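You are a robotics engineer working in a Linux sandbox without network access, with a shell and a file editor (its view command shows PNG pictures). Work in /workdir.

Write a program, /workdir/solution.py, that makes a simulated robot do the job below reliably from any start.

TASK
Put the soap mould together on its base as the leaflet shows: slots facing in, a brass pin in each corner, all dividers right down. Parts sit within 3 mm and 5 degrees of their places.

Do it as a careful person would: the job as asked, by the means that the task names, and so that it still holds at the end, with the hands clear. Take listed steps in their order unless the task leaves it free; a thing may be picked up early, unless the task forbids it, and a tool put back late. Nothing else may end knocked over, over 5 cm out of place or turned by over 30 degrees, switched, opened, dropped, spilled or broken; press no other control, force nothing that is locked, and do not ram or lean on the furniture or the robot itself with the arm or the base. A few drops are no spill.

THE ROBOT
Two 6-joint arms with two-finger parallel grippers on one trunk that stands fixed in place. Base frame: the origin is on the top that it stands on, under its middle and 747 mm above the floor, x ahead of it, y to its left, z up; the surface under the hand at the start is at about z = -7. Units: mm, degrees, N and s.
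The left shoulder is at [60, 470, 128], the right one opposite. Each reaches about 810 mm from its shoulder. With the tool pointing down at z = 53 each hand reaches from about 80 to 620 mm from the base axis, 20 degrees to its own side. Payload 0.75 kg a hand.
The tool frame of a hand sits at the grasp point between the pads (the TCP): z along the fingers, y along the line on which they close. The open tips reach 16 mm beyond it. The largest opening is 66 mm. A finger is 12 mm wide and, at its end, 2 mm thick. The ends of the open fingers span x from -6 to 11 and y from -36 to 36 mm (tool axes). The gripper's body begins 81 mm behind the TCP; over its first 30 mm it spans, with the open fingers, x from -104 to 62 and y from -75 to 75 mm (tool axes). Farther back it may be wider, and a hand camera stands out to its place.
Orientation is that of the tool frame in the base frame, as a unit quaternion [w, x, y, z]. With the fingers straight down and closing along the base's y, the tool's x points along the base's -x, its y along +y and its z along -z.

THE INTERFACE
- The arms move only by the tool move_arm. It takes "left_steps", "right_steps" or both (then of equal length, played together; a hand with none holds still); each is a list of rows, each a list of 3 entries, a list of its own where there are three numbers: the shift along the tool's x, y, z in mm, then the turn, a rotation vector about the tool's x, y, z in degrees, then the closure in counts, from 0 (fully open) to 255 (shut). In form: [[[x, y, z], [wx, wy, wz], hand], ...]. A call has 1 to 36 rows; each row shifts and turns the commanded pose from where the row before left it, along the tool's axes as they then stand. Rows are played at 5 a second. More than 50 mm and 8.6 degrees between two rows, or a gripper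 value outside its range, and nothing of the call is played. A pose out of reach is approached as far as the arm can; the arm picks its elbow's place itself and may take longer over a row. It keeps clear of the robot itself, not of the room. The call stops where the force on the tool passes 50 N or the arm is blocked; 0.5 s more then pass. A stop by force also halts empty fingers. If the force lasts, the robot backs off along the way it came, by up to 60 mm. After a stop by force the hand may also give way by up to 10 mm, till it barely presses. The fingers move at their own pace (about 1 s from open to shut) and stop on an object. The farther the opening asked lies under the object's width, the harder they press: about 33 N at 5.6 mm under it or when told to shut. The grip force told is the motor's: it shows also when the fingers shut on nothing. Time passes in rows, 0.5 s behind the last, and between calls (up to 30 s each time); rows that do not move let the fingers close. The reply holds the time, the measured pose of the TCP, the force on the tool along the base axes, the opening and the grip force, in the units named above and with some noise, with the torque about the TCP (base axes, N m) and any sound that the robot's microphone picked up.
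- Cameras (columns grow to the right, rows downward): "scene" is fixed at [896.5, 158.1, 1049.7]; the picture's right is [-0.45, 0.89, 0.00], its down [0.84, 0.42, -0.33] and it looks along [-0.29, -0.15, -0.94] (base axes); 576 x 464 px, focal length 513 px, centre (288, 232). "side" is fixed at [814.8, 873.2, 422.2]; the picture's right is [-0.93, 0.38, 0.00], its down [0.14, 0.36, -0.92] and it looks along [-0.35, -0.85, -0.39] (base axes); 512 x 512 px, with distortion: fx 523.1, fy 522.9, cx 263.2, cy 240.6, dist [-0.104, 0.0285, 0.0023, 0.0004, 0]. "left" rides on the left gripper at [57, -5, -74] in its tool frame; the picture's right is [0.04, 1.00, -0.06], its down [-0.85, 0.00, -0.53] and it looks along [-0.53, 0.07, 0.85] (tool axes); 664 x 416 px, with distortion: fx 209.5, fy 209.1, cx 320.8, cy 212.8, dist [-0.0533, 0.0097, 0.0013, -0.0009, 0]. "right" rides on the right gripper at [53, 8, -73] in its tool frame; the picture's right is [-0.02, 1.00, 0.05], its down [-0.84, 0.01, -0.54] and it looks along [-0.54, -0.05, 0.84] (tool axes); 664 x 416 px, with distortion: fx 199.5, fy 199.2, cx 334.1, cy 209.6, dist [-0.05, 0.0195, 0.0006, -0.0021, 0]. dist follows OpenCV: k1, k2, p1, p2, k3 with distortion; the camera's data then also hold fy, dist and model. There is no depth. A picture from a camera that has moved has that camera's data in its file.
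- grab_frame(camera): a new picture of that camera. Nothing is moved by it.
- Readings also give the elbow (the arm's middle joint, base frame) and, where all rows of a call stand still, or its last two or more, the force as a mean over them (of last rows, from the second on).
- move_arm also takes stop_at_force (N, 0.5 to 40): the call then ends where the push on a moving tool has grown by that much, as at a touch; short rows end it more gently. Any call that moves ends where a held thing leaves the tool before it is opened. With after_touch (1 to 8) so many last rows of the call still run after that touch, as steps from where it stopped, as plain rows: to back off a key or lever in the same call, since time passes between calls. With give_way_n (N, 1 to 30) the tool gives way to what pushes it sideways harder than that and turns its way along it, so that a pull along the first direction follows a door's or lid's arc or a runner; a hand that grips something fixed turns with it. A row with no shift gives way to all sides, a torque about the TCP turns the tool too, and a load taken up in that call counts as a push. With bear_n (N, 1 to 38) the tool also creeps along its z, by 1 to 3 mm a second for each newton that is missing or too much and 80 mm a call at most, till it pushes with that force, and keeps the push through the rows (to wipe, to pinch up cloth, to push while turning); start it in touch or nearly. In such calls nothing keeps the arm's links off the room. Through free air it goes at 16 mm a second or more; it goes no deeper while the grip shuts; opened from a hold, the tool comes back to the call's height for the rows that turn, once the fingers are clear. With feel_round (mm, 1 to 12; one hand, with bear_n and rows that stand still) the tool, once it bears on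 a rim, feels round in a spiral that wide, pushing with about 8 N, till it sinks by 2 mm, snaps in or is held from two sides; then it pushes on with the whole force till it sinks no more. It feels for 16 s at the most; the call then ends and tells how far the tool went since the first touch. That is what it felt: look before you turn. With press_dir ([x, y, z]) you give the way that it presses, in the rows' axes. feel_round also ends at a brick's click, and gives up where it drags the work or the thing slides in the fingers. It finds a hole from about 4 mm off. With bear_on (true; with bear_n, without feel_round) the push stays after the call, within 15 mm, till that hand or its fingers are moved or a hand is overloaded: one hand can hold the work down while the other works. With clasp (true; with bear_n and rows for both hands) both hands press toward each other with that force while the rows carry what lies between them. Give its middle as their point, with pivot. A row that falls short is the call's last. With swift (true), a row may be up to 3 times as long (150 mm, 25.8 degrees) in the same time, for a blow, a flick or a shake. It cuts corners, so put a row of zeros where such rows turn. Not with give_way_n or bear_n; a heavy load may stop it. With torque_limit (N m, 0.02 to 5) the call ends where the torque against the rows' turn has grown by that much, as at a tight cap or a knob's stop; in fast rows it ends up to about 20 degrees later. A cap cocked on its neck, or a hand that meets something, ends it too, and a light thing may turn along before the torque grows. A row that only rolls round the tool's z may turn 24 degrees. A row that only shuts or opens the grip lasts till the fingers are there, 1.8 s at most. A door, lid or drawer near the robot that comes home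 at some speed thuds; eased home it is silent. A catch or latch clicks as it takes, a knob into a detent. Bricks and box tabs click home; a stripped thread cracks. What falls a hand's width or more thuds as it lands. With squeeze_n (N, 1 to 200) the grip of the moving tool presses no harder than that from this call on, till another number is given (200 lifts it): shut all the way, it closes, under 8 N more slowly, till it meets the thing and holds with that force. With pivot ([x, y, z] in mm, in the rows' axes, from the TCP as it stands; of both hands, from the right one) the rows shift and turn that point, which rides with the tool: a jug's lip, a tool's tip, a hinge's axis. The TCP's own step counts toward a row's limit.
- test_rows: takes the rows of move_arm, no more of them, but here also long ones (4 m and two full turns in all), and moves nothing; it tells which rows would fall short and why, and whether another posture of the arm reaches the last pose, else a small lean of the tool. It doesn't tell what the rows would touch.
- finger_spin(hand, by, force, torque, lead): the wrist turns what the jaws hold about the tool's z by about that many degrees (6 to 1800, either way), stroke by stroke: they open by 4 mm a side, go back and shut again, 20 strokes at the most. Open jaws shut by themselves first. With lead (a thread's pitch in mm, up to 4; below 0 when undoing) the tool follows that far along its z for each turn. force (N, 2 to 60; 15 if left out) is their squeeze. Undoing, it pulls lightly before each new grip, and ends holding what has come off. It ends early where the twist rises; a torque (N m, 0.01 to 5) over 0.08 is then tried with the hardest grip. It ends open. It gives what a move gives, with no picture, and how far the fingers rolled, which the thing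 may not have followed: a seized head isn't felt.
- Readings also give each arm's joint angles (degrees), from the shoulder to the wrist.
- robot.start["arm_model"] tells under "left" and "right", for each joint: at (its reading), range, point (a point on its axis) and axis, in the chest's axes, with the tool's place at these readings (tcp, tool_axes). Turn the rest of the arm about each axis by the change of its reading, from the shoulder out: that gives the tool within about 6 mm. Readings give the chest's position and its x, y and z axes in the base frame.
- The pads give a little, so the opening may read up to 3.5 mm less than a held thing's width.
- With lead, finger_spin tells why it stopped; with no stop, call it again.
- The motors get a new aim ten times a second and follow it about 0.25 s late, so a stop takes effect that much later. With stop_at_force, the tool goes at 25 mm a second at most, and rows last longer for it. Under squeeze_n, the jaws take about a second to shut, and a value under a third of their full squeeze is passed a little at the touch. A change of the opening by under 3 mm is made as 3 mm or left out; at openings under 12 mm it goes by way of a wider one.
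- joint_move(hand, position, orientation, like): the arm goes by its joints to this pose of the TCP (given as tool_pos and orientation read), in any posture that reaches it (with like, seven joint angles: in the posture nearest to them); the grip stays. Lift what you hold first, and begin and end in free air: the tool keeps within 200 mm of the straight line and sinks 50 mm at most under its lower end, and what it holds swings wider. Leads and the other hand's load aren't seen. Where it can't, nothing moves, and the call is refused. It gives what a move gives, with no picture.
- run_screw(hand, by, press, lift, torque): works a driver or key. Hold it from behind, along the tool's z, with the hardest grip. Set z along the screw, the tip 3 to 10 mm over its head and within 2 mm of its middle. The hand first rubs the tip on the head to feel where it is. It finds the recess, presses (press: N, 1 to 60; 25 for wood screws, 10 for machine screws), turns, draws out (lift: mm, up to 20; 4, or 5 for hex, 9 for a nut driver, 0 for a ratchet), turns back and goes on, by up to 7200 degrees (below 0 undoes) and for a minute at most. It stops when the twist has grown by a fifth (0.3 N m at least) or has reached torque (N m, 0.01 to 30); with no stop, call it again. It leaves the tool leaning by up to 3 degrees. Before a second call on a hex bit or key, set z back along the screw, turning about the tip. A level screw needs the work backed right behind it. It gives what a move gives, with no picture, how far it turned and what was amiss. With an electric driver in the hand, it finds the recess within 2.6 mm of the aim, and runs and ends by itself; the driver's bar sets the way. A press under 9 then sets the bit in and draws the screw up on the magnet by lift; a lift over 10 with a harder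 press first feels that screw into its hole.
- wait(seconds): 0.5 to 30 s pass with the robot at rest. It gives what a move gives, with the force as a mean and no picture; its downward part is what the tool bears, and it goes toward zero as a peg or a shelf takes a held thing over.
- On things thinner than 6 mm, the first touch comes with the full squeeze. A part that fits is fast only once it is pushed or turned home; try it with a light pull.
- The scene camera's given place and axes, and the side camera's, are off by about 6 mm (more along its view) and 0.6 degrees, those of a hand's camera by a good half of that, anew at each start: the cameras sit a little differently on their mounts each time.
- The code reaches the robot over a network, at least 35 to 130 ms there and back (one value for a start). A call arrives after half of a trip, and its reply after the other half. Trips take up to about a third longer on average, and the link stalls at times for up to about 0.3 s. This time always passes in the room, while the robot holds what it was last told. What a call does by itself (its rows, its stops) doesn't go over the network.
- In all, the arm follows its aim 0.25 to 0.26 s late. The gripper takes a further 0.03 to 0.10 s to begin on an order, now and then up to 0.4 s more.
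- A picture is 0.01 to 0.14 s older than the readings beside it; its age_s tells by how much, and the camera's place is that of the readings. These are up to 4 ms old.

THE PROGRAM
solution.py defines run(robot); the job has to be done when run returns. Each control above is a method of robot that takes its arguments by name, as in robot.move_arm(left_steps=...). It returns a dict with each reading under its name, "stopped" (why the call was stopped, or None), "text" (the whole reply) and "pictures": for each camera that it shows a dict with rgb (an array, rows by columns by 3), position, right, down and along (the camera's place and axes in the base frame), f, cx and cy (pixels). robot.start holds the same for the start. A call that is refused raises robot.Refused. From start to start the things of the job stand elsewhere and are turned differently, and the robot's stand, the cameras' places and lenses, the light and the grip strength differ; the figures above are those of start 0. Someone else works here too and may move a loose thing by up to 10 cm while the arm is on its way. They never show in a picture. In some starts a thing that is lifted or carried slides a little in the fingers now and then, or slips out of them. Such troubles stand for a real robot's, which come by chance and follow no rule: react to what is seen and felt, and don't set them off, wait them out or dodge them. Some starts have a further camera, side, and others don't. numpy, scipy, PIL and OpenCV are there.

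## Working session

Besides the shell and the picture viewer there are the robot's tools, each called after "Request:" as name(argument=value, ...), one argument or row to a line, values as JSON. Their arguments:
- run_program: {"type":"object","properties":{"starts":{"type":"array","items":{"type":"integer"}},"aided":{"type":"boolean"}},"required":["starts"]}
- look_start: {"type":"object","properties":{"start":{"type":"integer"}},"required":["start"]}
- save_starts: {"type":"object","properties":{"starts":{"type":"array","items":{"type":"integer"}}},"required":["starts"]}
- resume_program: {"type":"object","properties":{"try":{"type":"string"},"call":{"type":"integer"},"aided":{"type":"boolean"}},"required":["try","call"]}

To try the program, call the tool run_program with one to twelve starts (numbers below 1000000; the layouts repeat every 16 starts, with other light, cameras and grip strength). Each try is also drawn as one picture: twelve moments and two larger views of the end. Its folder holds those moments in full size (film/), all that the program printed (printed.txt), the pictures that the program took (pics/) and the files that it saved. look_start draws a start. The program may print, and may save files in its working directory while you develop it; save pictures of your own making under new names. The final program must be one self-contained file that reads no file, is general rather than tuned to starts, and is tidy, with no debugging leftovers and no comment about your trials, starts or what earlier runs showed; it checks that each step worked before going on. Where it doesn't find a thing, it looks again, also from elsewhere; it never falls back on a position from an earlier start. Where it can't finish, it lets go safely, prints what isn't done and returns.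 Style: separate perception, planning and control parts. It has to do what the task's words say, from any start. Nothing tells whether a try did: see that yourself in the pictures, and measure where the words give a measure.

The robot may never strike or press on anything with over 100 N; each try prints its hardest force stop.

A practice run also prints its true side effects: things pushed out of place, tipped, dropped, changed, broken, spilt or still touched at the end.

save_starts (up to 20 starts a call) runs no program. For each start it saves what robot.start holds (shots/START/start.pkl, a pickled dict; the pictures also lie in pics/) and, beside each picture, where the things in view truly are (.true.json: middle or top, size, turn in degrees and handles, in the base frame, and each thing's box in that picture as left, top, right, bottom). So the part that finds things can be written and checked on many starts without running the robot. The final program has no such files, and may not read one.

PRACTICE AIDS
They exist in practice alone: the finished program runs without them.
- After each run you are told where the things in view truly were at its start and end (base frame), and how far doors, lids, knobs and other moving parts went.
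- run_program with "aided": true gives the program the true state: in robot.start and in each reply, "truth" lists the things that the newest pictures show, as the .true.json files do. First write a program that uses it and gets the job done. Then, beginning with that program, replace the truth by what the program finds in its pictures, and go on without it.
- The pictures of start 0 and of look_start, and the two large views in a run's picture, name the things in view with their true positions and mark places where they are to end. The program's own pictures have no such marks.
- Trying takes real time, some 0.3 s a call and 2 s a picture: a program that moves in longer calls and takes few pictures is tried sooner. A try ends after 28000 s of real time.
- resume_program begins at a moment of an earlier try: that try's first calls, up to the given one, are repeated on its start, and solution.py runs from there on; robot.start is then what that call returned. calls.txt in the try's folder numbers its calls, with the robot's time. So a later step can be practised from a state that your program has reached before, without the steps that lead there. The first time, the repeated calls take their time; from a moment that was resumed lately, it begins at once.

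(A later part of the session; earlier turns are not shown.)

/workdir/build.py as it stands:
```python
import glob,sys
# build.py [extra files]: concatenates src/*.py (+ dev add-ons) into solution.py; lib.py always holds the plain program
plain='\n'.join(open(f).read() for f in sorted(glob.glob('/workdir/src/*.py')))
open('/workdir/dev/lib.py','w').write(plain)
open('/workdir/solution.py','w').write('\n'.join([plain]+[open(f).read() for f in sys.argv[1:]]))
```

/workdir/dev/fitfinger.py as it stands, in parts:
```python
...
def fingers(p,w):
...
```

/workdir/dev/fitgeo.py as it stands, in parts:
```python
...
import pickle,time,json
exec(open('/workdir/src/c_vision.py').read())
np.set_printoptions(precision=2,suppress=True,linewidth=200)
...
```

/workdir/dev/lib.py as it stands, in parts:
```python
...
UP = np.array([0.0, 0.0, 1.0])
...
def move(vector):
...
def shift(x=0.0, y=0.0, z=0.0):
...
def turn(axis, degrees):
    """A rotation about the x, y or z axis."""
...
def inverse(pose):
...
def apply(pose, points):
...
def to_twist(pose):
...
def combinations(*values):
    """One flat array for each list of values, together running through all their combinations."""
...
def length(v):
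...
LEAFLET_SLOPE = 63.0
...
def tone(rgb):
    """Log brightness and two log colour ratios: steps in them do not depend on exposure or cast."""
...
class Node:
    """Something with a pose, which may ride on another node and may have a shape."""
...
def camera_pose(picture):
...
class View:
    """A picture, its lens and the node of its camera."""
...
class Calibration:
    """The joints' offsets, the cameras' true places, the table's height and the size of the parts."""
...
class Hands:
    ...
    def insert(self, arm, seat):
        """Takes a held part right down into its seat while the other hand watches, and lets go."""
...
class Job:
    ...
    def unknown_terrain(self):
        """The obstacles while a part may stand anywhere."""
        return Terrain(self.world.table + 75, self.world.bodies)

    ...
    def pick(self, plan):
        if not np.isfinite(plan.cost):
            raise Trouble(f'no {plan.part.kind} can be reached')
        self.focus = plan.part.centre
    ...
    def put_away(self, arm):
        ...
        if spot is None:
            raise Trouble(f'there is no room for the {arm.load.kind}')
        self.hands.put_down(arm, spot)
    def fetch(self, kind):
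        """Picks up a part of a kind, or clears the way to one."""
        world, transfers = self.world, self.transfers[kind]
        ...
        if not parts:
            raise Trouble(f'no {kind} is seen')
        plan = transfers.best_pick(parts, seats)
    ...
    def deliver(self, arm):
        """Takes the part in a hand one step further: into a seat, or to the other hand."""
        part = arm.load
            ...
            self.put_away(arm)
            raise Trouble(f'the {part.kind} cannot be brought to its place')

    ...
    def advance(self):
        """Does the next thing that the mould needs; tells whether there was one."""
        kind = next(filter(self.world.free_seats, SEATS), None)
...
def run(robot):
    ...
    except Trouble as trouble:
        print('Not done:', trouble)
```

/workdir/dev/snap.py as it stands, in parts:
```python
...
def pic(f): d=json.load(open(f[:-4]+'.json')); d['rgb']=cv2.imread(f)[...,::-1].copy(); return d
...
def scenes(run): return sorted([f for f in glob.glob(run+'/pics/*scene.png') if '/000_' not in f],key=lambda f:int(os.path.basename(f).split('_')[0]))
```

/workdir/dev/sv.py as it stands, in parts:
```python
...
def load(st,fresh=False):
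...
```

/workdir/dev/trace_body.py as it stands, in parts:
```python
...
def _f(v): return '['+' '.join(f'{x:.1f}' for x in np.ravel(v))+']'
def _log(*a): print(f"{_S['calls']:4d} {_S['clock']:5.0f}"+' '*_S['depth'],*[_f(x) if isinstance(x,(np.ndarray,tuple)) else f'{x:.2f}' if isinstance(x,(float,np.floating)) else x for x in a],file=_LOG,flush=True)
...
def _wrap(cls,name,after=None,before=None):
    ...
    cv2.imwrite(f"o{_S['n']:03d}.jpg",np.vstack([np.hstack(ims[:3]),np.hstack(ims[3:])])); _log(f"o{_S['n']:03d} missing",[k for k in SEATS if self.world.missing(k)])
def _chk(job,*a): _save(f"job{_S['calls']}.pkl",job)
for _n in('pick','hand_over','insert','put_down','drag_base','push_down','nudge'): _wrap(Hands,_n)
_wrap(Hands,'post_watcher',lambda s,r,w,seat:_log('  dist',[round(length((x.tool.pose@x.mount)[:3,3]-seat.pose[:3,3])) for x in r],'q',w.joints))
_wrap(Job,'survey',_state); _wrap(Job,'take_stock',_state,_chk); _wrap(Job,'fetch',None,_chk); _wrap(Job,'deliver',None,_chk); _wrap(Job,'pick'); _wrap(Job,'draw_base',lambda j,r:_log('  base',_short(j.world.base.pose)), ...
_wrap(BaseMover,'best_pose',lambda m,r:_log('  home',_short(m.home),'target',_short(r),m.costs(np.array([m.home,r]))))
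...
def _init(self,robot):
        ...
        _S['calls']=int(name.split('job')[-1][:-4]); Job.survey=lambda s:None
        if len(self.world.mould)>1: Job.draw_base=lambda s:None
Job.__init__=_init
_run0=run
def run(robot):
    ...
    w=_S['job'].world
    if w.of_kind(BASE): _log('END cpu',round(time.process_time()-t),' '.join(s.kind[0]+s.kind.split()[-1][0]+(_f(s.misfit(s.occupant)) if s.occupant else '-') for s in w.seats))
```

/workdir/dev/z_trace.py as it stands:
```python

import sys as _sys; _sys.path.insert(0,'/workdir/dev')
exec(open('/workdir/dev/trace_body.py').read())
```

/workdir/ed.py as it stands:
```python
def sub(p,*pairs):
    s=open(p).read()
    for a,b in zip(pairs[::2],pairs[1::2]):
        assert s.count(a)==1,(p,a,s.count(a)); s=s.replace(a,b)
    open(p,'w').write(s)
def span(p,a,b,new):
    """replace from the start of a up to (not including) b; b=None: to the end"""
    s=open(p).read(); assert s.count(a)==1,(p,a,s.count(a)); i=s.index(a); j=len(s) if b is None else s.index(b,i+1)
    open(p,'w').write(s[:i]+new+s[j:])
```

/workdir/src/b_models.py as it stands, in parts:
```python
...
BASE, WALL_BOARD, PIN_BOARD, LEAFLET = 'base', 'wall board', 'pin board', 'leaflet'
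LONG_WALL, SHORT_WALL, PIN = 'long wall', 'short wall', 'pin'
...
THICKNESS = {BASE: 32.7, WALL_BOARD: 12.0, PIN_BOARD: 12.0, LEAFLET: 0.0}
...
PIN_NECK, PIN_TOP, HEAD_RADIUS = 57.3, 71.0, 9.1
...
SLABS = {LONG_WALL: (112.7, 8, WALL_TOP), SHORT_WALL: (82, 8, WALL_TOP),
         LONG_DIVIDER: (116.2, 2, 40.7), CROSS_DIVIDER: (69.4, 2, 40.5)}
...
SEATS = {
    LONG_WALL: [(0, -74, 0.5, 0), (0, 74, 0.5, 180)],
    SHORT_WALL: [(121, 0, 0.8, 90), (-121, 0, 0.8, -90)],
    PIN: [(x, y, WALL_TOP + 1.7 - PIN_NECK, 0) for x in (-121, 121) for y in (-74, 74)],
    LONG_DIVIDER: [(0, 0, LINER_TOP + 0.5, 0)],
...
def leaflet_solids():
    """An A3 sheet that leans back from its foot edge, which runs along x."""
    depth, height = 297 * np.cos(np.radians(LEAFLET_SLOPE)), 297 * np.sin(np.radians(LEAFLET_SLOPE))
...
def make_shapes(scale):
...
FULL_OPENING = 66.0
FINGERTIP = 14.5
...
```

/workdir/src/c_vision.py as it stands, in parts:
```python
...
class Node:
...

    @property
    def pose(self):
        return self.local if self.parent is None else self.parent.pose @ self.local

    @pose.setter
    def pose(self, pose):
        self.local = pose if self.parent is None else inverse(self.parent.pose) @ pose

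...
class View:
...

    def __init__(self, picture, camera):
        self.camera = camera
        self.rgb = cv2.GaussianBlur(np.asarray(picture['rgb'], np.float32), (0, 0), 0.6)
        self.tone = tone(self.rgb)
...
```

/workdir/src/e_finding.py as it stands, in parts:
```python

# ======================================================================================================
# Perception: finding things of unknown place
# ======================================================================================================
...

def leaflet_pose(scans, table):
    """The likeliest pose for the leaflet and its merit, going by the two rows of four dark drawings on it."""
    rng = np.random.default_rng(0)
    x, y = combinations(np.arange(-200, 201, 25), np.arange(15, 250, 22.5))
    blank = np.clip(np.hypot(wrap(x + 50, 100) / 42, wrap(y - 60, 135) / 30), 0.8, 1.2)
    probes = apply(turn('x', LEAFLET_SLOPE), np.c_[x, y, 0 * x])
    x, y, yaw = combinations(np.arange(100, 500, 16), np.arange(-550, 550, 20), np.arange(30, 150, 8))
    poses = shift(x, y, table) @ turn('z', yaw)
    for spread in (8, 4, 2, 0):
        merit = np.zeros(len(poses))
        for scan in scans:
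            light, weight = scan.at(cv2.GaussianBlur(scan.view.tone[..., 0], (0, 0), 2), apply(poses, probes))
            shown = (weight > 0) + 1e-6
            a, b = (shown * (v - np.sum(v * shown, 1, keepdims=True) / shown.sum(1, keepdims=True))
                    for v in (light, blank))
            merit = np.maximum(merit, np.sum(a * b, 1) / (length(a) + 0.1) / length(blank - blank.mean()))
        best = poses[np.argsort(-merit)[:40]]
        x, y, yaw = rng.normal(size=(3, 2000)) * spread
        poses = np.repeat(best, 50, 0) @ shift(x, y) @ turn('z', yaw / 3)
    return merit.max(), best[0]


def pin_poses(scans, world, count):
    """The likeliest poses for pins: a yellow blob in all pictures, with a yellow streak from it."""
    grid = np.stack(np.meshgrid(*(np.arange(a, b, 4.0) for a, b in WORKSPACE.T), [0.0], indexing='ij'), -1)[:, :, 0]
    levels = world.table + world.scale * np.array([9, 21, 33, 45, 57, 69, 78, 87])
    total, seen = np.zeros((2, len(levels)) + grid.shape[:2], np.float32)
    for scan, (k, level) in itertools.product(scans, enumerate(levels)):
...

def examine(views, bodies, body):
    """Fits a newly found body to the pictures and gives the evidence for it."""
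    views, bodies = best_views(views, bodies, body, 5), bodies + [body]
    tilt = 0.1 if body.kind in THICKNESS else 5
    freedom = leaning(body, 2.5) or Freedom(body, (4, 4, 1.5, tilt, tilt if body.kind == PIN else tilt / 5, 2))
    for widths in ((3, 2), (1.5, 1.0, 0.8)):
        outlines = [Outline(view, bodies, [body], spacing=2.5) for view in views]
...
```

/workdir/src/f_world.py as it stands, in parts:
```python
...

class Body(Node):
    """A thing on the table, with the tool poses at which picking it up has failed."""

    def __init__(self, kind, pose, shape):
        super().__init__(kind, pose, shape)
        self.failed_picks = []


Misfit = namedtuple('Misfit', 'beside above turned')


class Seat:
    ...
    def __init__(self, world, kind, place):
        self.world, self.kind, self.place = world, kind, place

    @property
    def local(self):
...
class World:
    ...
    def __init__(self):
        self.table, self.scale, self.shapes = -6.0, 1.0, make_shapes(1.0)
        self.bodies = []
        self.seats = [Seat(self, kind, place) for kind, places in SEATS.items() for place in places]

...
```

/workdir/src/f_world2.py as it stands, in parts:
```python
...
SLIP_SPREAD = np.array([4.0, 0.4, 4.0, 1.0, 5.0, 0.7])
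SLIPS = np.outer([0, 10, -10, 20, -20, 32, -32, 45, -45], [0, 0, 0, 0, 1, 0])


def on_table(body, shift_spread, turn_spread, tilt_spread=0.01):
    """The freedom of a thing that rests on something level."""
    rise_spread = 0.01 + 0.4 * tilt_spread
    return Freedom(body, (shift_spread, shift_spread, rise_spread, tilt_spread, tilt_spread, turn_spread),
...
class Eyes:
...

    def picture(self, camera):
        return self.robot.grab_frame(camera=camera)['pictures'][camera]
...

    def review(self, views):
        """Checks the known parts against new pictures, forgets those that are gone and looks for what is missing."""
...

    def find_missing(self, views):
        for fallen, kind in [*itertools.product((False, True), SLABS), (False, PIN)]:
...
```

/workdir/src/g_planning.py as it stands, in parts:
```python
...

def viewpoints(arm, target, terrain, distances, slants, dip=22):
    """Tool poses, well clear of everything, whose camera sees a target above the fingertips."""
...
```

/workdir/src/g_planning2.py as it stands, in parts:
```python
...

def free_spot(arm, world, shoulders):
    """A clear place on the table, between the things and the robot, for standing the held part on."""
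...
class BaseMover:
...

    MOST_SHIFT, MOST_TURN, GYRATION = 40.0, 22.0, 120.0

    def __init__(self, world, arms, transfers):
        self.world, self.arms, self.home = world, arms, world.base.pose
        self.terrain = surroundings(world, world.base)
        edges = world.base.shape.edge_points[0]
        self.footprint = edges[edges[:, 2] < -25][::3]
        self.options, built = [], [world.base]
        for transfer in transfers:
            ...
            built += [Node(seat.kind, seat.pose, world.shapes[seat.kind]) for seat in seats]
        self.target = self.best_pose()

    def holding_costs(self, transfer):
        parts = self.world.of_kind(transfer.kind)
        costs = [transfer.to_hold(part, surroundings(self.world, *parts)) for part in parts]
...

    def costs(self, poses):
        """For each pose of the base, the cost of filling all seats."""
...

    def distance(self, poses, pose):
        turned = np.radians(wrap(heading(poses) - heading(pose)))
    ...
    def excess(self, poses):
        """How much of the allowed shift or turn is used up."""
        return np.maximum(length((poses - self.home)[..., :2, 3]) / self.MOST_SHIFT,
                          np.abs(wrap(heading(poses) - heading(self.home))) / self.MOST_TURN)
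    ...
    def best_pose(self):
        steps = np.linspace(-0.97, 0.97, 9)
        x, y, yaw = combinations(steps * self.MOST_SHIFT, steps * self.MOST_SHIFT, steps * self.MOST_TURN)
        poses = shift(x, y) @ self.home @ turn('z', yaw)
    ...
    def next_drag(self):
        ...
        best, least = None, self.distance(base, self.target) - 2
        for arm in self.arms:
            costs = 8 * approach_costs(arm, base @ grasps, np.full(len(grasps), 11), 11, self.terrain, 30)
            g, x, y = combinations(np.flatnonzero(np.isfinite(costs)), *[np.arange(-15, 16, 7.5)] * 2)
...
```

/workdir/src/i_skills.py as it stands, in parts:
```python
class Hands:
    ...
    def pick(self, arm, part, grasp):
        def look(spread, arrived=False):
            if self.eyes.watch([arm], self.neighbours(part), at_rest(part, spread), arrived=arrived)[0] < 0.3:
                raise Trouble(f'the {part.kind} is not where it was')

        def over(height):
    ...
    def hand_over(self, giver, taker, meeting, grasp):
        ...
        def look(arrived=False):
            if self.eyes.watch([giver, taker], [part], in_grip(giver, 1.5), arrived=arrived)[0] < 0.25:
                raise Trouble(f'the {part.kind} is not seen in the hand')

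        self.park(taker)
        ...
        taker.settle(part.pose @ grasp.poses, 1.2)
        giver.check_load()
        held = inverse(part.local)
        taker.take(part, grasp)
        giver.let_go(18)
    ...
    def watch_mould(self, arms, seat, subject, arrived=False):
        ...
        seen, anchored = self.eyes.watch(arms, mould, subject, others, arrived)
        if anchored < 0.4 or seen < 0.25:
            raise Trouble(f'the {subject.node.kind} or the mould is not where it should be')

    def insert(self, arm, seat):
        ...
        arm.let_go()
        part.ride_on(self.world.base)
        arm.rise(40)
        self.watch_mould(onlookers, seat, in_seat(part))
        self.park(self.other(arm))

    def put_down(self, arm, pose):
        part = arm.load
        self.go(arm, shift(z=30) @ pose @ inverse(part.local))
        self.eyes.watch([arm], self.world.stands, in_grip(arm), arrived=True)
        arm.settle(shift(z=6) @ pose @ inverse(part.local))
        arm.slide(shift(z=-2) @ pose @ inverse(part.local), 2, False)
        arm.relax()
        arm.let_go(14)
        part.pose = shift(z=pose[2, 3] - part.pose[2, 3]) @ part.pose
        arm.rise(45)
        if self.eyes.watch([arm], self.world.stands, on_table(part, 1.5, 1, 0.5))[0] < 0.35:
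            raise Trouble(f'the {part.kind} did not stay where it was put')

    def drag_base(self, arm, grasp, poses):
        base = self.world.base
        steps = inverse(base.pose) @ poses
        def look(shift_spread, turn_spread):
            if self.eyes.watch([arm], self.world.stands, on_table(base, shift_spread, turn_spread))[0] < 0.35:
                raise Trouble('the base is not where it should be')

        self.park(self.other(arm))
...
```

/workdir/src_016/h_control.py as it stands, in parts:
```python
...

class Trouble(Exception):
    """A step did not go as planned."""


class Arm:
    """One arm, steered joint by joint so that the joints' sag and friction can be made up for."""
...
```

```bash
cd /workdir && export OMP_NUM_THREADS=1 OPENBLAS_NUM_THREADS=1 && python - <<'E'
from ed import *
span('src/e_finding.py','def leaflet_pose','def pin_poses','''def leaflet_pose(scans, table):
    """The likeliest pose for the leaflet and its merit, going by the two rows of four drawings on it."""
    rng = np.random.default_rng(0)
    x, y = combinations((-150, -50, 50, 150), (62, 195))
    inked, blank = [(-25, 0), (25, 0), (0, -16), (0, 14)], [(-28, -44), (0, -50), (28, -50), (-22, 50)]
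    probes = np.c_[x, y][:, None] + (inked + blank)
    probes = apply(turn('x', LEAFLET_SLOPE), np.c_[probes.reshape(-1, 2), np.zeros(64)])
    inks = [cv2.blur(cv2.morphologyEx(scan.view.tone[..., 0], cv2.MORPH_OPEN, np.ones((5, 5))), (5, 5))
            for scan in scans]
    x, y, yaw = combinations(np.arange(100, 500, 10), np.arange(-550, 550, 16), np.arange(30, 150, 6))
    poses = shift(x, y, table) @ turn('z', yaw)
    for spread in (8, 4, 2, 0):
        merits = []
        for scan, ink in zip(scans, inks):
            light, weight = (a.reshape(-1, 8, 2, 4) for a in scan.at(ink, apply(poses, probes)))
            paper = np.median(light[:, :, 1].reshape(-1, 32), 1)[:, None, None]
            likely = np.stack([np.clip((paper - light[:, :, 0]) / 0.25, 0, 1),
                               np.exp(-((light[:, :, 1] - paper) / 0.15) ** 2)], 2)
            merits.append(np.where(weight > 0, likely, 0.55).mean(3).prod(2).mean(1))
        merit = np.max(merits, 0)
        best = poses[np.argsort(-merit)[:40]]
        x, y, yaw = rng.normal(size=(3, 2000)) * spread
        poses = np.repeat(best, 50, 0) @ shift(x, y) @ turn('z', yaw / 3)
    return merit.max(), best[0]


''')
E
python build.py dev/z_trace.py; cat > dev/t_leaf2.py <<'E'
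from snap import *
from truth import things
import time
for run in sorted(glob.glob('/workdir/runs/014_*'))+['/workdir/runs/016_start19','/workdir/runs/016_start27']:
    st=int(run.split('start')[-1]); os.chdir('/workdir'); L=[a for a in things(st) if 'leaflet' in a['name']]
    p=pic(scenes(run)[0]); v=View(p,Node('c',camera_pose(p))); t=time.time()
    m,Q=lib.leaflet_pose([Scan(v,[])],-6)
    e=to_twist(inverse(shift(*L[0]['centre'][:2],-6)@turn('z',L[0]['yaw'])@shift(0,-86,0))@Q) if L else np.zeros(6)
    v.tone=np.ascontiguousarray(v.tone[::-1]); m2,_=lib.leaflet_pose([Scan(v,[])],-6)
    print(f'{st}:{m:.2f}/{m2:.2f} {e[0]:.0f},{e[1]:.0f},{e[5]:.0f}',end=' | ',flush=True)
print(time.time()-t)
E
(python dev/t_leaf.py > v/l1.txt &) ; cd dev; python t_leaf2.py; sleep 25; cat ../v/l1.txt; grep -h -A12 leaflet ../shots/20/pics/*scene*true.json | tr -d ' \n' | cut -c1-400
```

```text
{"time_s":0.0,"things":[{"name":"soapmouldbase","centre":[459.0,-43.0,12.0],"size":[311.0,208.0,42.0],"yaw":109.0,"tilt":0,"foot_top_z":[-9.0,32.0],"box":[203,140,377,302]},{"name":"longmouldwall","centre":[441.0,-492.0,27.0],"size":[268.0,17.0,48.0],"yaw":-12.0,"tilt":0,"foot_top_z":[3.0,51.0],"box":[73,222,96,351]},{"name":"shortmouldwall","centre":[482.0,-348.0,27.0],"size":[170.0,17.0,48.0],"yTraceback (most recent call last):
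  File "/workdir/dev/t_leaf.py", line 13, in <module>
    m,Q=lib.leaflet_pose([Scan(v,[a.tool for a in arms])],-6); e=to_twist(inverse(P)@Q)
        ~~~~~~~~~~~~~~~~^^^^^^^^^^^^^^^^^^^^^^^^^^^^^^^^^^^^^
  File "/workdir/dev/lib.py", line 1050, in leaflet_pose
    light, weight = (a.reshape(-1, 8, 2, 4) for a in scan.at(ink, apply(poses, probes)))
                                                     ~~~~~~~^^^^^^^^^^^^^^^^^^^^^^^^^^^
  File "/workdir/dev/lib.py", line 961, in at
    shown = self.view.sees(pixels) & (lookup(self.depth, pixels) > distance - 6)
                                      ~~~~~~^^^^^^^^^^^^^^^^^^^^
  File "/workdir/dev/lib.py", line 450, in lookup
    found = cv2.remap(image, flat, None, cv2.INTER_LINEAR, borderMode=cv2.BORDER_REPLICATE)
cv2.error: OpenCV(4.12.0) /io/opencv/modules/imgproc/src/imgwarp.cpp:1713: error: (-215:Assertion failed) dst.cols < SHRT_MAX && dst.rows < SHRT_MAX && src.cols < SHRT_MAX && src.rows < SHRT_MAX in function 'remap'

Traceback (most recent call last):
  File "/workdir/dev/t_leaf2.py", line 7, in <module>
    m,Q=lib.leaflet_pose([Scan(v,[])],-6)
        ~~~~~~~~~~~~~~~~^^^^^^^^^^^^^^^^^
  File "/workdir/dev/lib.py", line 1050, in leaflet_pose
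    light, weight = (a.reshape(-1, 8, 2, 4) for a in scan.at(ink, apply(poses, probes)))
                                                     ~~~~~~~^^^^^^^^^^^^^^^^^^^^^^^^^^^
  File "/workdir/dev/lib.py", line 961, in at
    shown = self.view.sees(pixels) & (lookup(self.depth, pixels) > distance - 6)
                                      ~~~~~~^^^^^^^^^^^^^^^^^^^^
  File "/workdir/dev/lib.py", line 450, in lookup
    found = cv2.remap(image, flat, None, cv2.INTER_LINEAR, borderMode=cv2.BORDER_REPLICATE)
cv2.error: OpenCV(4.12.0) /io/opencv/modules/imgproc/src/imgwarp.cpp:1713: error: (-215:Assertion failed) dst.cols < SHRT_MAX && dst.rows < SHRT_MAX && src.cols < SHRT_MAX && src.rows < SHRT_MAX in function 'remap'
```

```bash
cd /workdir && export OMP_NUM_THREADS=1 OPENBLAS_NUM_THREADS=1 && python - <<'E'
from ed import *
sub('src/c_vision.py','''    found = cv2.remap(image, flat, None, cv2.INTER_LINEAR, borderMode=cv2.BORDER_REPLICATE)
    return found.reshape(''','''    found = [cv2.remap(image, batch, None, cv2.INTER_LINEAR, borderMode=cv2.BORDER_REPLICATE)
             for batch in np.array_split(flat, len(flat) // 30000 + 1)]
    return np.concatenate(found).reshape(''')
E
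python build.py dev/z_trace.py; python dev/t_leaf.py > v/l1.txt & cd dev; sleep 2; python t_leaf2.py; wait; cat ../v/l1.txt
```

```text
16:0.96/0.43 6,-1,-0 | 17:0.97/0.56 -5,-13,1 | 18:0.92/0.41 -22,-3,-0 | 20:0.97/0.42 -6,-1,-1 | 21:0.98/0.47 -2,3,0 | 22:0.96/0.39 -12,-6,0 | 23:0.94/0.79 4,-13,-0 | 24:0.96/0.42 -20,-5,-0 | 25:0.97/0.51 -20,5,-1 | 26:0.93/0.53 -13,-0,0 | 28:0.97/0.42 0,0,0 | 30:0.96/0.87 -3,-12,-0 | 19:0.92/0.44 -5,1,-0 | 27:0.94/0.39 -2,7,-1 | 1.6657829284667969
0:0.76 -7,-2,1 | 1:0.70 0,3,1 | 2:0.70 -12,-14,-3 | 4:0.60 -14,-9,1 | 5:0.70 -1,-20,-1 | 7:0.71 -21,-8,1 | 8:0.97 8,-13,0 | 9:0.60 -18,-16,0 | 10:0.86 -14,-6,-1 | 11:0.67 1,-6,-1 | 12:0.66 -17,-5,-0 | 13:0.81 -3,-12,-1 | 15:0.73 -11,-18,0 | 16:0.71 9,-2,-0 | 17:0.85 0,-15,1 | 18:0.79 -10,-4,-1 | 19:0.74 -11,1,0 | 20:0.63 3,-4,-1 | 21:0.84 -10,1,-0 | 22:0.53 0,-14,2 | 23:0.71 68,-13,-0 | 24:0.95 -12,-7,-0 | 25:0.71 -11,7,-1 | 26:0.90 -16,0,0 | 27:0.71 -17,7,-1 | 29:0.63 -5,-14,4 | 30:0.76 -1,-11,1 | 31:0.96 -9,15,-1 | 32:0.66 -2,-6,-1 | 33:0.86 -15,-4,-1 | 34:0.71 -6,-3,0 | 35:0.76 1,-1,-1 | 36:0.59 7,7,-1 | 37:0.74 -3,19,-0 | 38:0.67 -7,-2,0 | 39:0.94 -1,-11,1 | 41:0.68 8,9,-0 | 42:0.94 -13,12,-0 | 43:0.70 4,-8,-1 | 44:0.96 -13,-16,0 | 45:0.71 17,-4,0 | 47:0.73 -24,-4,-2 | 48:0.87 -3,-10,0 | 49:0.72 -13,1,0 | 50:0.74 8,-1,-1 | 51:0.61 -16,-2,-1 | 52:0.58 1,-26,-1 | 53:0.79 10,-11,-0 | 54:0.70 12,-12,-0 | 55:0.70 -3,12,0 | 0.7406816482543945
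```

```bash
cd /workdir && export OMP_NUM_THREADS=1 && python - <<'E'
import sys; sys.path.insert(0,'dev')
from truth import things
for st in (16,17,23,25,27,30,31,37,52,5):
    L=[a for a in things(st) if 'leaflet' in a['name']][0]; print(st,L['size'],L['foot_top_z'],L['tilt'],end=' | ')
E
cat dev/t_dry.py | cut -c1-330
```

```text
16 [420.0, 193.0, 265.0] [-7.0, 259.0] 0 | 17 [420.0, 193.0, 265.0] [-2.0, 264.0] 0 | 23 [420.0, 193.0, 265.0] [-2.0, 263.0] 0 | 25 [420.0, 193.0, 265.0] [-5.0, 261.0] 0 | 27 [420.0, 193.0, 265.0] [-1.0, 264.0] 0 | 30 [420.0, 193.0, 265.0] [-8.0, 257.0] 0 | 31 [420.0, 193.0, 265.0] [-10.0, 255.0] 0 | 37 [420.0, 193.0, 265.0] [-4.0, 261.0] 0 | 52 [420.0, 193.0, 265.0] [-9.0, 256.0] 0 | 5 [420.0, 193.0, 265.0] [-4.0, 261.0] 0 | # dry run of the job logic with an ideal robot and no vision
from sv import *
import lib
def dry(st):
    w,arms,fv,hv=load(st); w.bodies=[]
    for k,P in pickle.load(open(f'v/parts{st}.pkl','rb')): w.add(k,P)
    job=Job(arms[0].robot); job.world=job.eyes.world=job.hands.world=w; job.arms[:]=arms; rows=[0]; out=[]
    def follow(s,path,learning=0): s.reading=np.array(path[-1])-s.offsets; s.calibrate(s.offsets,s.mount); rows[0]+=len(path)+4
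    Arm.follow=follow; Arm.play=lambda s,*a,**k:None; Arm.holds=lambda s,w:True; Eyes.watch=lambda s,*a,**k:(1,1)
    def wrapped(n):
        f=getattr(job.hands,n)
        def g(*a):
            r=f(*a)
            if n=='route':
                if r[1]<15: out.append(f'room{r[1]:.0f}')
            elif n=='post_watcher': out.append(f'w{length((r[-1].tool.pose@r[-1].mount)[:3,3]-a[0].load.centre):.0f}' if len(r)>1 else 'NOWATCH')
            else: out.append({'pick':'| '+a[1].kind[0] if n=='pick' else '','hand_over':'H','insert':'','put_down':'ASIDE','drag_base':'DRAG'}[n]+a[0].side[0].upper())
            return r
        setattr(job.hands,n,g)
    for n in('pick','hand_over','put_down','drag_base','post_watcher','route'): wrapped(n)
    t=time.time(); job.transfers={k:Transfers(k,w,arms) for k in SEATS}; job.draw_base(); out.append(f'{time.time()-t:.0f}s')
    try:
        while job.advance(): pass
    except Trouble as e: out.append(f'TROUBLE {e}')
    print(st,' '.join(out),'rows',rows[0],f'{time.time()-t:.0f}s')
for st in map(int,sys.argv[1:]): dry(st)
```

```bash
cd /workdir && export OMP_NUM_THREADS=1 OPENBLAS_NUM_THREADS=1 && python - <<'E'
from ed import *
sub('src/e_finding.py','combinations((-150, -50, 50, 150), (62, 195))','combinations(np.arange(4) * 100 - 157, (65, 198))',
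'''def examine(views, bodies, body):
    """Fits a newly found body to the pictures and gives the evidence for it."""''','''def examine(views, bodies, body, freedom=None):
    """Fits a body to the pictures and gives the evidence for it."""''',
'''    freedom = leaning(body, 2.5) or Freedom(body, (4, 4, 1.5, tilt, tilt if body.kind == PIN else tilt / 5, 2))
''','''    spread = (4, 4, 1.5, tilt, tilt if body.kind == PIN else tilt / 5, 2)
    freedom = freedom or leaning(body, 2.5) or Freedom(body, spread)
''')
sub('src/b_models.py','''    """An A3 sheet that leans back from its foot edge, which runs along x."""''','''    """An A3 sheet that leans back from its foot edge, which runs along x."""''')
sub('src/f_world.py','''    """A thing on the table, with the tool poses at which picking it up has failed."""''','''    """A thing on the table, with what has gone wrong with it so far."""''',
'''        self.failed_picks = []
''','''        self.failed_picks, self.alarms = [], 0

    def confirm(self, evidence, needed):
        """Raises the alarm where the thing is hardly seen. Each alarm that proves false lowers the bar."""
        if evidence < needed * 0.6 ** self.alarms:
            self.alarms += 1
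            raise Trouble(f'the {self.kind} is not seen where it should be')
''','''        self.world, self.kind, self.place = world, kind, place
''','''        self.world, self.kind, self.place = world, kind, place
        self.repairs = 0
''','''    @property
    def guides(self):''','''    @property
    def faulty(self):
        """Whether the part in this seat is not right in its place."""
        return self.occupant is not None and np.greater(self.misfit(self.occupant), TOLERANCE).any()

    @property
    def guides(self):''',"""Misfit = namedtuple('Misfit', 'beside above turned')
""","""Misfit = namedtuple('Misfit', 'beside above turned')
TOLERANCE = Misfit(3.0, 3.0, 5.0)
""",'''class Body(Node):''','''class Trouble(Exception):
    """Something is not as it was expected to be."""


class Body(Node):''')
sub('src/h_control.py','''class Trouble(Exception):
    """A step did not go as planned."""


''','')
sub('src/f_world2.py','45, -45], [0','45, -45, 60, -60, 78, -78], [0')
span('src/f_world2.py','    def review(self','    def find_missing','''    def find_leaflet(self, view):
        merit, pose = leaflet_pose(Scan(view, [arm.tool for arm in self.arms if arm is not view.arm]), self.world.table)
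        if merit > 0.6:
            self.world.bodies = [body for body in self.world.bodies if body.kind != LEAFLET]
            self.world.add(LEAFLET, pose)

    def find_stands(self, view):
        """Looks for the leaflet, the base and the boards in one picture; tells whether all are known now."""
        world = self.world
        if not world.of_kind(LEAFLET):
            self.find_leaflet(view)
        if not world.of_kind(BASE):
            world.resize(rough_scale([view], world.table))
        for kind in (BASE, WALL_BOARD, PIN_BOARD):
            if not world.of_kind(kind):
                find(kind, 1, [view], world)
        return all(map(world.of_kind, THICKNESS))

    def follow_stands(self, scene):
        """Finds the base and the boards anew; gives those that have been moved."""
        moved = []
        for stand in self.world.stands:
            before, group = stand.centre, [body for body in self.world.bodies if body.follows(stand)]
            draw = partial(self.outlines, [scene], group)
            if evidence(draw(), stand) < 0.7:
                relocate(draw, on_table(stand, 18, 5), SHOVES)
            if length(stand.centre - before) > 5:
                stand.alarms = 0
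                moved.append(stand)
        return moved

    def inspect(self, views, part, freedom=None):
        """Fits a part to new pictures; tells whether it may still be there."""
        rest = [body for body in self.world.bodies if body is not part]
        close = [view for view in best_views(views, rest, part, 5) if length(view.eye - part.centre) < 450]
        return not close or examine(views, rest, part, freedom) > 0.3

    def review(self, views):
        """Checks the known parts against new pictures, forgets those that are gone and looks for what is missing."""
        for part in self.world.of_kind(*SEATS):
            if part.parent is None and not self.inspect(views, part):
                self.world.bodies.remove(part)
        self.find_missing(views)

''')
sub('src/f_world2.py','''

def on_table(''','''SHOVES = np.array([(x, y, 0, 0, 0, 0) for x in range(-80, 81, 40) for y in range(-80, 81, 40)])


def on_table(''')
sub('src/e_finding.py','def leaflet_pose(scans, table):','def leaflet_pose(scan, table):','''    inks = [cv2.blur(cv2.morphologyEx(scan.view.tone[..., 0], cv2.MORPH_OPEN, np.ones((5, 5))), (5, 5))
            for scan in scans]
''','''    ink = cv2.blur(cv2.morphologyEx(scan.view.tone[..., 0], cv2.MORPH_OPEN, np.ones((5, 5))), (5, 5))
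''')
span('src/e_finding.py','        merits = []\n        for scan, ink','        best = poses[np.argsort(-merit)[:40]]','''        light, weight = (a.reshape(-1, 8, 2, 4) for a in scan.at(ink, apply(poses, probes)))
        darker = np.median(light[:, :, 1], (1, 2))[:, None, None, None] - light
        likely = np.stack([np.clip(darker[:, :, 0] / 0.25, 0, 1), np.exp(-(darker[:, :, 1] / 0.15) ** 2)], 2)
        merit = np.where(weight > 0, likely, 0.55).mean(3).prod(2).mean(1)
''')
sub('src/c_vision.py','''    def __init__(self, picture, camera):
        self.camera = camera
''','''    def __init__(self, picture, camera):
        self.camera, self.arm = camera, None
''')
# skills
sub('src/i_skills.py','''        def look(spread, arrived=False):
            if self.eyes.watch([arm], self.neighbours(part), at_rest(part, spread), arrived=arrived)[0] < 0.3:
                raise Trouble(f'the {part.kind} is not where it was')
''','''        def look(spread, arrived=False):
            seen, _ = self.eyes.watch([arm], self.neighbours(part), at_rest(part, spread), arrived=arrived)
            part.confirm(seen, 0.3 if arrived else 0.2)
''','''            if self.eyes.watch([giver, taker], [part], in_grip(giver, 1.5), arrived=arrived)[0] < 0.25:
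                raise Trouble(f'the {part.kind} is not seen in the hand')
''','''            giver.check_load()
            part.confirm(self.eyes.watch([giver, taker], [part], in_grip(giver, 1.5), arrived=arrived)[0], 0.15)
''','''        if anchored < 0.4 or seen < 0.25:
            raise Trouble(f'the {subject.node.kind} or the mould is not where it should be')
''','''        self.world.base.confirm(anchored, 0.4 if arrived else 0.3)
        subject.node.confirm(seen, 0.15)
''','''        part.ride_on(self.world.base)
        arm.rise(40)
        self.watch_mould(onlookers, seat, in_seat(part))
        self.park(self.other(arm))
''','''        arm.rise(40)
        self.watch_mould(onlookers, seat, in_seat(part))
        if seat.occupant is part:
            part.ride_on(self.world.base)
        self.park(self.other(arm))

    def push_down(self, arm, seat, touch):
        """Presses a seated part home with the shut fingers."""
        part = seat.occupant
        self.park(self.other(arm))
        arm.opening = 0
        self.go(arm, shift(z=25) @ part.pose @ touch)
        self.watch_mould([arm], seat, in_seat(part), True)
        arm.settle(shift(z=7) @ part.pose @ touch)
        arm.slide(shift(z=-3 - seat.misfit(part).above) @ part.pose @ touch, 2.5, False)
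        arm.press(np.outer([4, 8, 12, 15, 15, 15, 8, 2], -UP))
        part.pose = shift(z=min(0, (arm.tool.pose - part.pose @ touch)[2, 3])) @ part.pose
        arm.rise(40)
''','''        if self.eyes.watch([arm], self.world.stands, on_table(part, 1.5, 1, 0.5))[0] < 0.35:
            raise Trouble(f'the {part.kind} did not stay where it was put')
''','''        part.confirm(self.eyes.watch([arm], self.world.stands, on_table(part, 1.5, 1, 0.5))[0], 0.35)
''','''            if self.eyes.watch([arm], self.world.stands, on_table(base, shift_spread, turn_spread))[0] < 0.35:
                raise Trouble('the base is not where it should be')
''','''            base.confirm(self.eyes.watch([arm], self.world.stands, on_table(base, shift_spread, turn_spread))[0], 0.27)
''')
# planning
sub('src/g_planning.py','''def viewpoints(''','''def overlooks(arm):
    """Poses high over the table, for looking before anything on it is known."""
    return move(arm.linkage.shoulder) @ turn('z', np.array([-15, -55]) * arm.outward) @ shift(300, 0, 215) @ POINTING_DOWN


def viewpoints(''')
span('src/g_planning2.py','def free_spot','# ======================================================================================================\n# Planning: drawing','''def pushing_place(seat, arms):
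    """An arm, the seat and the tool's pose on the part, for pressing it down near its higher end; or None."""
    part, world = seat.occupant, seat.world
    half, _, top = SLABS.get(seat.kind, (0, 0, PIN_TOP))
    higher = np.sign(part.pose[2, 0]) * min(half, 45)
    lean, bearing, roll = combinations((0, 12, 24, 36, 48), np.arange(0, 360, 20), (90, 270))
    touches = (shift(higher * world.scale, 0, top * world.scale) @ turn('z', bearing) @ turn('y', lean)
               @ turn('z', roll - bearing) @ POINTING_DOWN @ shift(-PAD[0], 0, -FINGERTIP))
    terrain = surroundings(world, part)
    costs = [approach_costs(arm, seat.pose @ seat.half_turn(part) @ touches, 0 * lean, 0, terrain, 35) + lean / 30
             for arm in arms]
    a, k = np.unravel_index(np.argmin(costs), np.shape(costs))
    return (arms[a], seat, touches[k]) if np.isfinite(costs[a][k]) else None


def resting_poses(kind, scale):
    """How a part can be left on a level face at the origin, the best way first."""
    if kind == PIN:
        return [shift(-PIN_TOP / 2 * scale, 0, 2.4 * scale) @ turn('y', 83) @ turn('z', np.arange(0, 360, 30))]
    return [posture.poses for posture in postures(kind, scale)[:1]] + [
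        postures(kind, scale)[1].poses[:1] @ turn('z', [0, 180])]


def free_spot(arm, world, shoulders):
    """A clear place on the table, between the things and the robot, for leaving the held part on; or None."""
    part, terrain = arm.load, surroundings(world, arm.load)
    x, y, yaw = combinations(np.arange(150, 700, 20), np.arange(-650, 650, 20), np.arange(0, 360, 30))
    spots = shift(x, y, world.table) @ turn('z', yaw)
    feet = apply(spots, np.outer(np.linspace(-0.5, 0.5, 9), (np.max(part.shape.high - part.shape.low), 0, 0)) + UP)
    known = np.vstack([apply(body.pose, body.shape.corners) for body in world.stands] + shoulders)
    planes = ConvexHull(known[:, :2]).equations
    outside = (feet[..., :2] @ planes[:, :2].T + planes[:, 2]).max((1, 2))
    from_robot = np.min([length(feet - foot * (1, 1, 0)).min(1) for foot in shoulders + [np.zeros(3)]], 0)
    costs = outside.clip(0) / 60 + sum(0.4 * (terrain.headroom(feet, margin) < 0) for margin in (45, 60))
    for pin in world.loose(PIN):
        costs += np.clip(2 - length(feet - pin.centre).min(1) / 60, 0, 2)
    clear = (outside < 70) & (from_robot > 170) & (terrain.headroom(feet, 32) > 0)
    for rests in resting_poses(part.kind, world.scale):
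        poses = (spots[clear, None] @ rests).reshape(-1, 4, 4)
        tools, widths = poses @ inverse(part.local), np.full(len(poses), arm.grasp.widths)
        total = np.repeat(costs[clear], len(rests)) + approach_costs(arm, tools, widths, 14, terrain, 50)
        total += np.abs(tools[:, 2, 1])
        if np.isfinite(total).any():
            return poses[total.argmin()]
    return None


''')
sub('src/g_planning2.py','seat.pose @ seat.half_turn(part) @ touches, 0 * lean, 0, terrain, 35) + lean / 30\n             for arm in arms]','part.pose @ touches, 0 * lean, 0, terrain, 35) + lean / 30 for arm in arms]',
'''    MOST_SHIFT, MOST_TURN, GYRATION = 40.0, 22.0, 120.0
''','''    MOST_TURN, GYRATION, OUT_OF_REACH = 22.0, 120.0, 25.0
''','''        self.terrain = surroundings(world, world.base)
''','''        self.terrain = surroundings(world, *world.mould, *[arm.load for arm in arms])
''','''[], [world.base]''','''[], world.mould''','''        self.target = self.best_pose()
''','''        for self.most_shift in (40.0, 75.0, 120.0):
            self.target = self.best_pose()
            if self.seat_costs(self.target[None]).max(initial=0) < self.OUT_OF_REACH:
                break
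''','parts = self.world.of_kind(transfer.kind)','parts = self.world.loose(transfer.kind)',
'''/ self.MOST_SHIFT,''','''/ self.most_shift,''','steps * self.MOST_SHIFT, steps * self.MOST_SHIFT','steps * self.most_shift, steps * self.most_shift',
'''        for arm in self.arms:
            costs = 8 * approach_costs(arm, base @ grasps, np.full(len(grasps), 11), 11, self.terrain, 30)''','''        terrain = surroundings(self.world, self.world.base, *[arm.load for arm in self.arms])
        for arm in [arm for arm in self.arms if not arm.load]:
            costs = 8 * approach_costs(arm, base @ grasps, np.full(len(grasps), 11), 11, terrain, 30)''')
span('src/g_planning2.py','    def costs(self, poses):','    def distance(self','''    def seat_costs(self, poses):
        """For each free seat and each pose of the base, the cost of filling the seat."""
        return np.reshape([[(1.5 * reach(arm, poses[:, None] @ tools, lift, self.terrain) + cost).min(
            1, initial=self.OUT_OF_REACH) for arm, cost in zip(self.arms, costs)]
            for tools, costs, lift in self.options], (-1, 2, len(poses))).min(1)

    def costs(self, poses):
        return self.seat_costs(poses).sum(0)

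''')
E
cat > src/j_job.py <<'E'

# ======================================================================================================
# The job
# ======================================================================================================

MOST_SETBACKS = 9


class Job:
    def __init__(self, robot):
        self.world = World()
        self.arms = [Arm(robot, side) for side in ('left', 'right')]
        self.eyes = Eyes(robot, self.world, self.arms)
        self.hands = Hands(self.world, self.arms, self.eyes)
        self.transfers = {}
        self.focus = np.zeros(3)
        self.base_home, self.base_in_reach, self.inspected = None, False, False

    def unknown_terrain(self):
        """The obstacles while a part may stand anywhere."""
        loads = [arm.load for arm in self.arms]
        return Terrain(self.world.table + 75, [body for body in self.world.bodies if body not in loads])

    def overviews(self):
        """Pictures of the whole table, one after the other: from the fixed camera, then from the raised hands."""
        yield self.eyes.scene()
        yield self.eyes.scene()
        for arm in self.arms:
            home = arm.joints
            high = raised(arm, home, self.world.table + 320)
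            arm.travel([high])
            views = []
            for tool in overlooks(arm):
                arm.travel([arm.linkage.joints(tool)])
                views.append(self.eyes.of(arm))
            arm.travel([high, home])
            yield from views

    def calibration_views(self):
        views, terrain = [], self.unknown_terrain()
        for arm in self.arms:
            board = min(self.world.of_kind(WALL_BOARD, PIN_BOARD), key=lambda b: length(b.centre - arm.linkage.shoulder))
            for target, count in ((board, 4), (self.world.base, 5)):
                for tool in calibration_poses(arm, target.centre, terrain, count):
                    arm.opening = (FULL_OPENING, FULL_OPENING, 20)[len(views) % 3]
                    self.hands.go(arm, tool, terrain)
                    views.append(self.eyes.of(arm))
            self.hands.park(arm, terrain)
        return views

    def survey(self):
        """Finds the things on the table, and calibrates the arms and the cameras by them."""
        for arm in self.arms:
            arm.travel([arm.linkage.joints(parked(arm))])
        for _ in range(3):
            self.eyes.forget()
            if not any(map(self.eyes.find_stands, self.overviews())):
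                continue
            views, scene = self.calibration_views(), self.eyes.scene()
            if not self.eyes.follow_stands(scene) and Calibration(self.world, self.arms, [scene], views).run():
                self.eyes.find_leaflet(scene)
                self.eyes.find_missing([scene] + views)
                self.transfers = {kind: Transfers(kind, self.world, self.arms) for kind in SEATS}
                self.base_home, self.focus = self.world.base.pose, self.world.pin_stock
                return
        raise Trouble('the base, the boards and the leaflet cannot be made out')

    def look_around(self, target, count=3):
        arm = min(self.arms, key=lambda arm: (arm.load is not None, length(arm.linkage.shoulder - target)))
        terrain, views = self.unknown_terrain(), []
        self.hands.park(self.hands.other(arm), terrain)
        arm.opening = FULL_OPENING
        for tool in search_poses(arm, target, terrain, count):
            self.hands.go(arm, tool, terrain)
            views.append(self.eyes.of(arm))
            self.eyes.register(views[-1])
        return views

    def withdraw(self):
        for arm in sorted(self.arms, key=lambda arm: -length(arm.tool.pose[:3, 3] - self.focus)):
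            self.hands.park(arm, self.unknown_terrain())

    def take_stock(self):
        """Looks at where the work was, and then at other places for as long as a part is missing."""
        world = self.world
        self.withdraw()
        views = [self.eyes.scene()]
        if world.base in self.eyes.follow_stands(views[0]):
            self.base_home, self.base_in_reach = world.base.pose, False
        self.eyes.find_leaflet(views[0])
        for target in (self.focus, world.pin_stock, *(body.centre for body in world.stands)):
            views += self.look_around(np.r_[target[:2], world.table + 20])
            self.eyes.review(views)
            if not any(map(world.missing, SEATS)):
                break

    def inspect(self, seats):
        """Measures how the parts in these seats sit."""
        parts = [seat.occupant for seat in seats]
        views = self.look_around(np.mean([part.centre for part in parts], 0), 4)
        for part in parts:
            if not self.eyes.inspect(views, part, in_seat(part)) and part.kind == PIN:
                part.ride_on(None)
                part.confirm(0, 1)

    def draw_base(self):
        self.focus = self.world.base.centre
        mover = BaseMover(self.world, self.arms, self.transfers.values(), self.base_home)
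        for _ in range(5):
            drag = None if mover.good_enough() else mover.next_drag()
            if drag is None:
                break
            self.hands.drag_base(*drag)
        self.base_in_reach = True

    def fetch(self, kind):
        """Picks up a part of a kind, or clears the way to one."""
        world, transfers = self.world, self.transfers[kind]
        parts, seats = world.loose(kind), world.free_seats(kind)
        if not parts:
            raise Trouble(f'no {kind} is seen')
        plan = transfers.best_pick(parts, seats)
        if plan.cost > 3 and kind == PIN and world.loose(*SLABS):
            unhindered = transfers.best_pick(parts, seats, world.loose(*SLABS))
            if unhindered.cost + 2 < plan.cost:
                obstacle = min(world.loose(*SLABS), key=lambda slab: slab.shape.distance(
                    apply(inverse(slab.pose), [unhindered.part.centre]))[0])
                plan = self.transfers[obstacle.kind].best_pick([obstacle], [])
        self.pick(plan)

    def pick(self, plan):
        self.focus = plan.part.centre
        if not np.isfinite(plan.cost):
            raise Trouble(f'no {plan.part.kind} can be reached')
        plan.part.pose = plan.part.pose @ plan.turn
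        self.hands.pick(plan.arm, plan.part, plan.grasp)

    def put_away(self, arm):
        spot = free_spot(arm, self.world, [each.linkage.shoulder for each in self.arms])
        if spot is None:
            raise Trouble(f'there is no room for the {arm.load.kind}')
        self.focus = spot[:3, 3]
        self.hands.put_down(arm, spot)

    def deliver(self, arm):
        """Takes the part in a hand one step further: into a seat, or to the other hand."""
        part = arm.load
        step = self.transfers[part.kind].next_move(arm, self.world.free_seats(part.kind))
        if isinstance(step, Seating):
            part.pose, self.focus = part.pose @ inverse(step.turn), step.seat.pose[:3, 3]
            self.hands.insert(arm, step.seat)
        elif isinstance(step, Handover):
            self.hands.hand_over(*step)
        else:
            self.put_away(arm)
            raise Trouble(f'the {part.kind} cannot be brought to its place')

    def repair(self, seat):
        """Has a closer look at a part that seems not to sit right, and presses it home if need be."""
        seat.repairs += 1
        self.inspect([seat])
        push = seat.faulty and pushing_place(seat, self.arms)
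        if push:
            self.hands.push_down(*push)
            self.inspect([seat])

    def recover(self):
        for arm in self.arms:
            if arm.load is not None:
                self.focus = arm.load.centre
                if not arm.holds(arm.grasp.widths):
                    self.world.bodies.remove(arm.load)
                    arm.let_go()
            arm.rise(40)
        self.take_stock()

    def advance(self):
        """Does the next thing that the mould needs; tells whether there was one."""
        kind = next(filter(self.world.free_seats, SEATS), None)
        holder = next((arm for arm in self.arms if arm.load), None)
        faulty = next((seat for seat in self.world.seats if seat.faulty and seat.repairs < 2), None)
        if holder and holder.load.kind == kind:
            self.deliver(holder)
        elif holder:
            self.put_away(holder)
        elif faulty:
            self.repair(faulty)
        elif kind and not self.base_in_reach:
            self.draw_base()
        elif kind:
            self.fetch(kind)
        elif not self.inspected:
            self.inspected = True
            self.inspect(self.world.seats)
        else:
            return False
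        return True

    def assemble(self):
        """Goes on until the mould is complete, or until one part has given too much trouble."""
        unsure, setbacks = any(map(self.world.missing, SEATS)), Counter()
        for _ in range(150):
            try:
                if unsure:
                    self.recover()
                elif not self.advance():
                    return
                unsure = False
            except Trouble:
                unsure = True
                setbacks[len(self.world.mould)] += 1
                if max(setbacks.values()) > MOST_SETBACKS:
                    raise

    def wind_up(self):
        """Lays down what is still held and takes the hands clear."""
        for arm, _ in itertools.product(self.arms, range(2)):
            with suppress(Trouble):
                if arm.load is not None:
                    self.put_away(arm)
        with suppress(Trouble):
            self.withdraw()

    def undone(self):
        if not self.transfers:
            return ['the whole mould']
        return [f'a {seat.kind} ' + ('may not sit right' if seat.occupant else 'is not in its place')
                for seat in self.world.seats if seat.faulty or not seat.occupant]


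def run(robot):
    job = Job(robot)
    try:
        job.survey()
        job.assemble()
    except Trouble as trouble:
        print(f'Giving up: {trouble}.')
    job.wind_up()
    print('Not done: ' + '; '.join(job.undone()) if job.undone() else 'The mould is assembled.')
E
python - <<'E'
from ed import *
sub('src/f_world.py','''        self.table, self.scale, self.shapes = -6.0, 1.0, make_shapes(1.0)
        self.bodies = []
''','''        self.table, self.scale, self.shapes = USUAL_TABLE, 1.0, make_shapes(1.0)
        self.bodies = []
''','''    @property
    def mould(self):''','''    @property
    def pin_stock(self):
        return apply(self.of_kind(PIN_BOARD)[0].pose, (70, 0, 0))

    @property
    def mould(self):''',"TOLERANCE = Misfit(3.0, 3.0, 5.0)\n","TOLERANCE = Misfit(3.0, 3.0, 5.0)\nUSUAL_TABLE = -6.0\n")
sub('src/f_world2.py','''    def picture(self, camera):''','''    def forget(self):
        """Drops all that has been made out so far."""
        self.world.table, self.world.bodies = USUAL_TABLE, []
        self.overhead.pose = camera_pose(self.robot.start['pictures']['scene'])
        for arm in self.arms:
            arm.calibrate(np.zeros(6), arm.given_mount)

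    def picture(self, camera):''')
sub('src/g_planning2.py','''    def __init__(self, world, arms, transfers):
        self.world, self.arms, self.home = world, arms, world.base.pose''','''    def __init__(self, world, arms, transfers, home):
        self.world, self.arms, self.home = world, arms, home''')
sub('dev/trace_body.py',"        if len(self.world.mould)>1: Job.draw_base=lambda s:None\n","",
"_wrap(Job,'pick');","_wrap(Job,'pick'); _wrap(Job,'repair',None,_chk); _wrap(Job,'inspect',lambda j,r,ss:_log('  fit',_fits(ss)),_chk); _wrap(Eyes,'follow_stands',lambda e,r,v:_log('  moved',*map(_short,r),'ev',*[evidence(e.outlines([v],[b]),b) for b in e.world.stands]));",
"def _chk(","def _fits(ss): return ' '.join(s.kind[0]+s.kind.split()[-1][0]+(_f(s.misfit(s.occupant)) if s.occupant else '-') for s in ss)\ndef _chk(",
"' '.join(s.kind[0]+s.kind.split()[-1][0]+(_f(s.misfit(s.occupant)) if s.occupant else '-') for s in w.seats))","_fits(w.seats))")
sub('dev/t_dry.py',"job.draw_base(); out","job.base_home=w.base.pose; job.inspected=True; job.draw_base(); out")
E
python build.py dev/z_trace.py && (python dev/t_dry.py 18 22 > v/d1.txt 2>&1 & python dev/t_dry.py 26 16 > v/d2.txt 2>&1; wait; cat v/d1.txt v/d2.txt | cut -c1-600 | tail -30)
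```

```text
18 18s | lR w224 | lR w177 | sR w226 | sR HR w176 | pL w160 | pL w168 | pL HL w217 | pL HL w226 | lR w225 | cL w171 | cL HL w221 | cL HL w165 | cL HL HR HL w171 rows 4119 60s
22 DRAGR 19s | lR w178 | lR w175 | sR w227 | sR HR w178 | pL w164 | pL w164 | pL w171 TROUBLE no pin can be reached rows 1657 42s
26 19s | lR w226 | lR w228 | sR w229 | sR w226 | pL w173 | pR w179 TROUBLE no pin can be reached rows 1289 38s
16 DRAGL 20s | lR w177 | lR HR w177 | sR w226 | sR HR w176 | pL w177 | pL w168 | pL HL w177 | pL w168 | lR w176 | cL w139 | cL w139 | cL w139 | cL w132 rows 3476 58s
```

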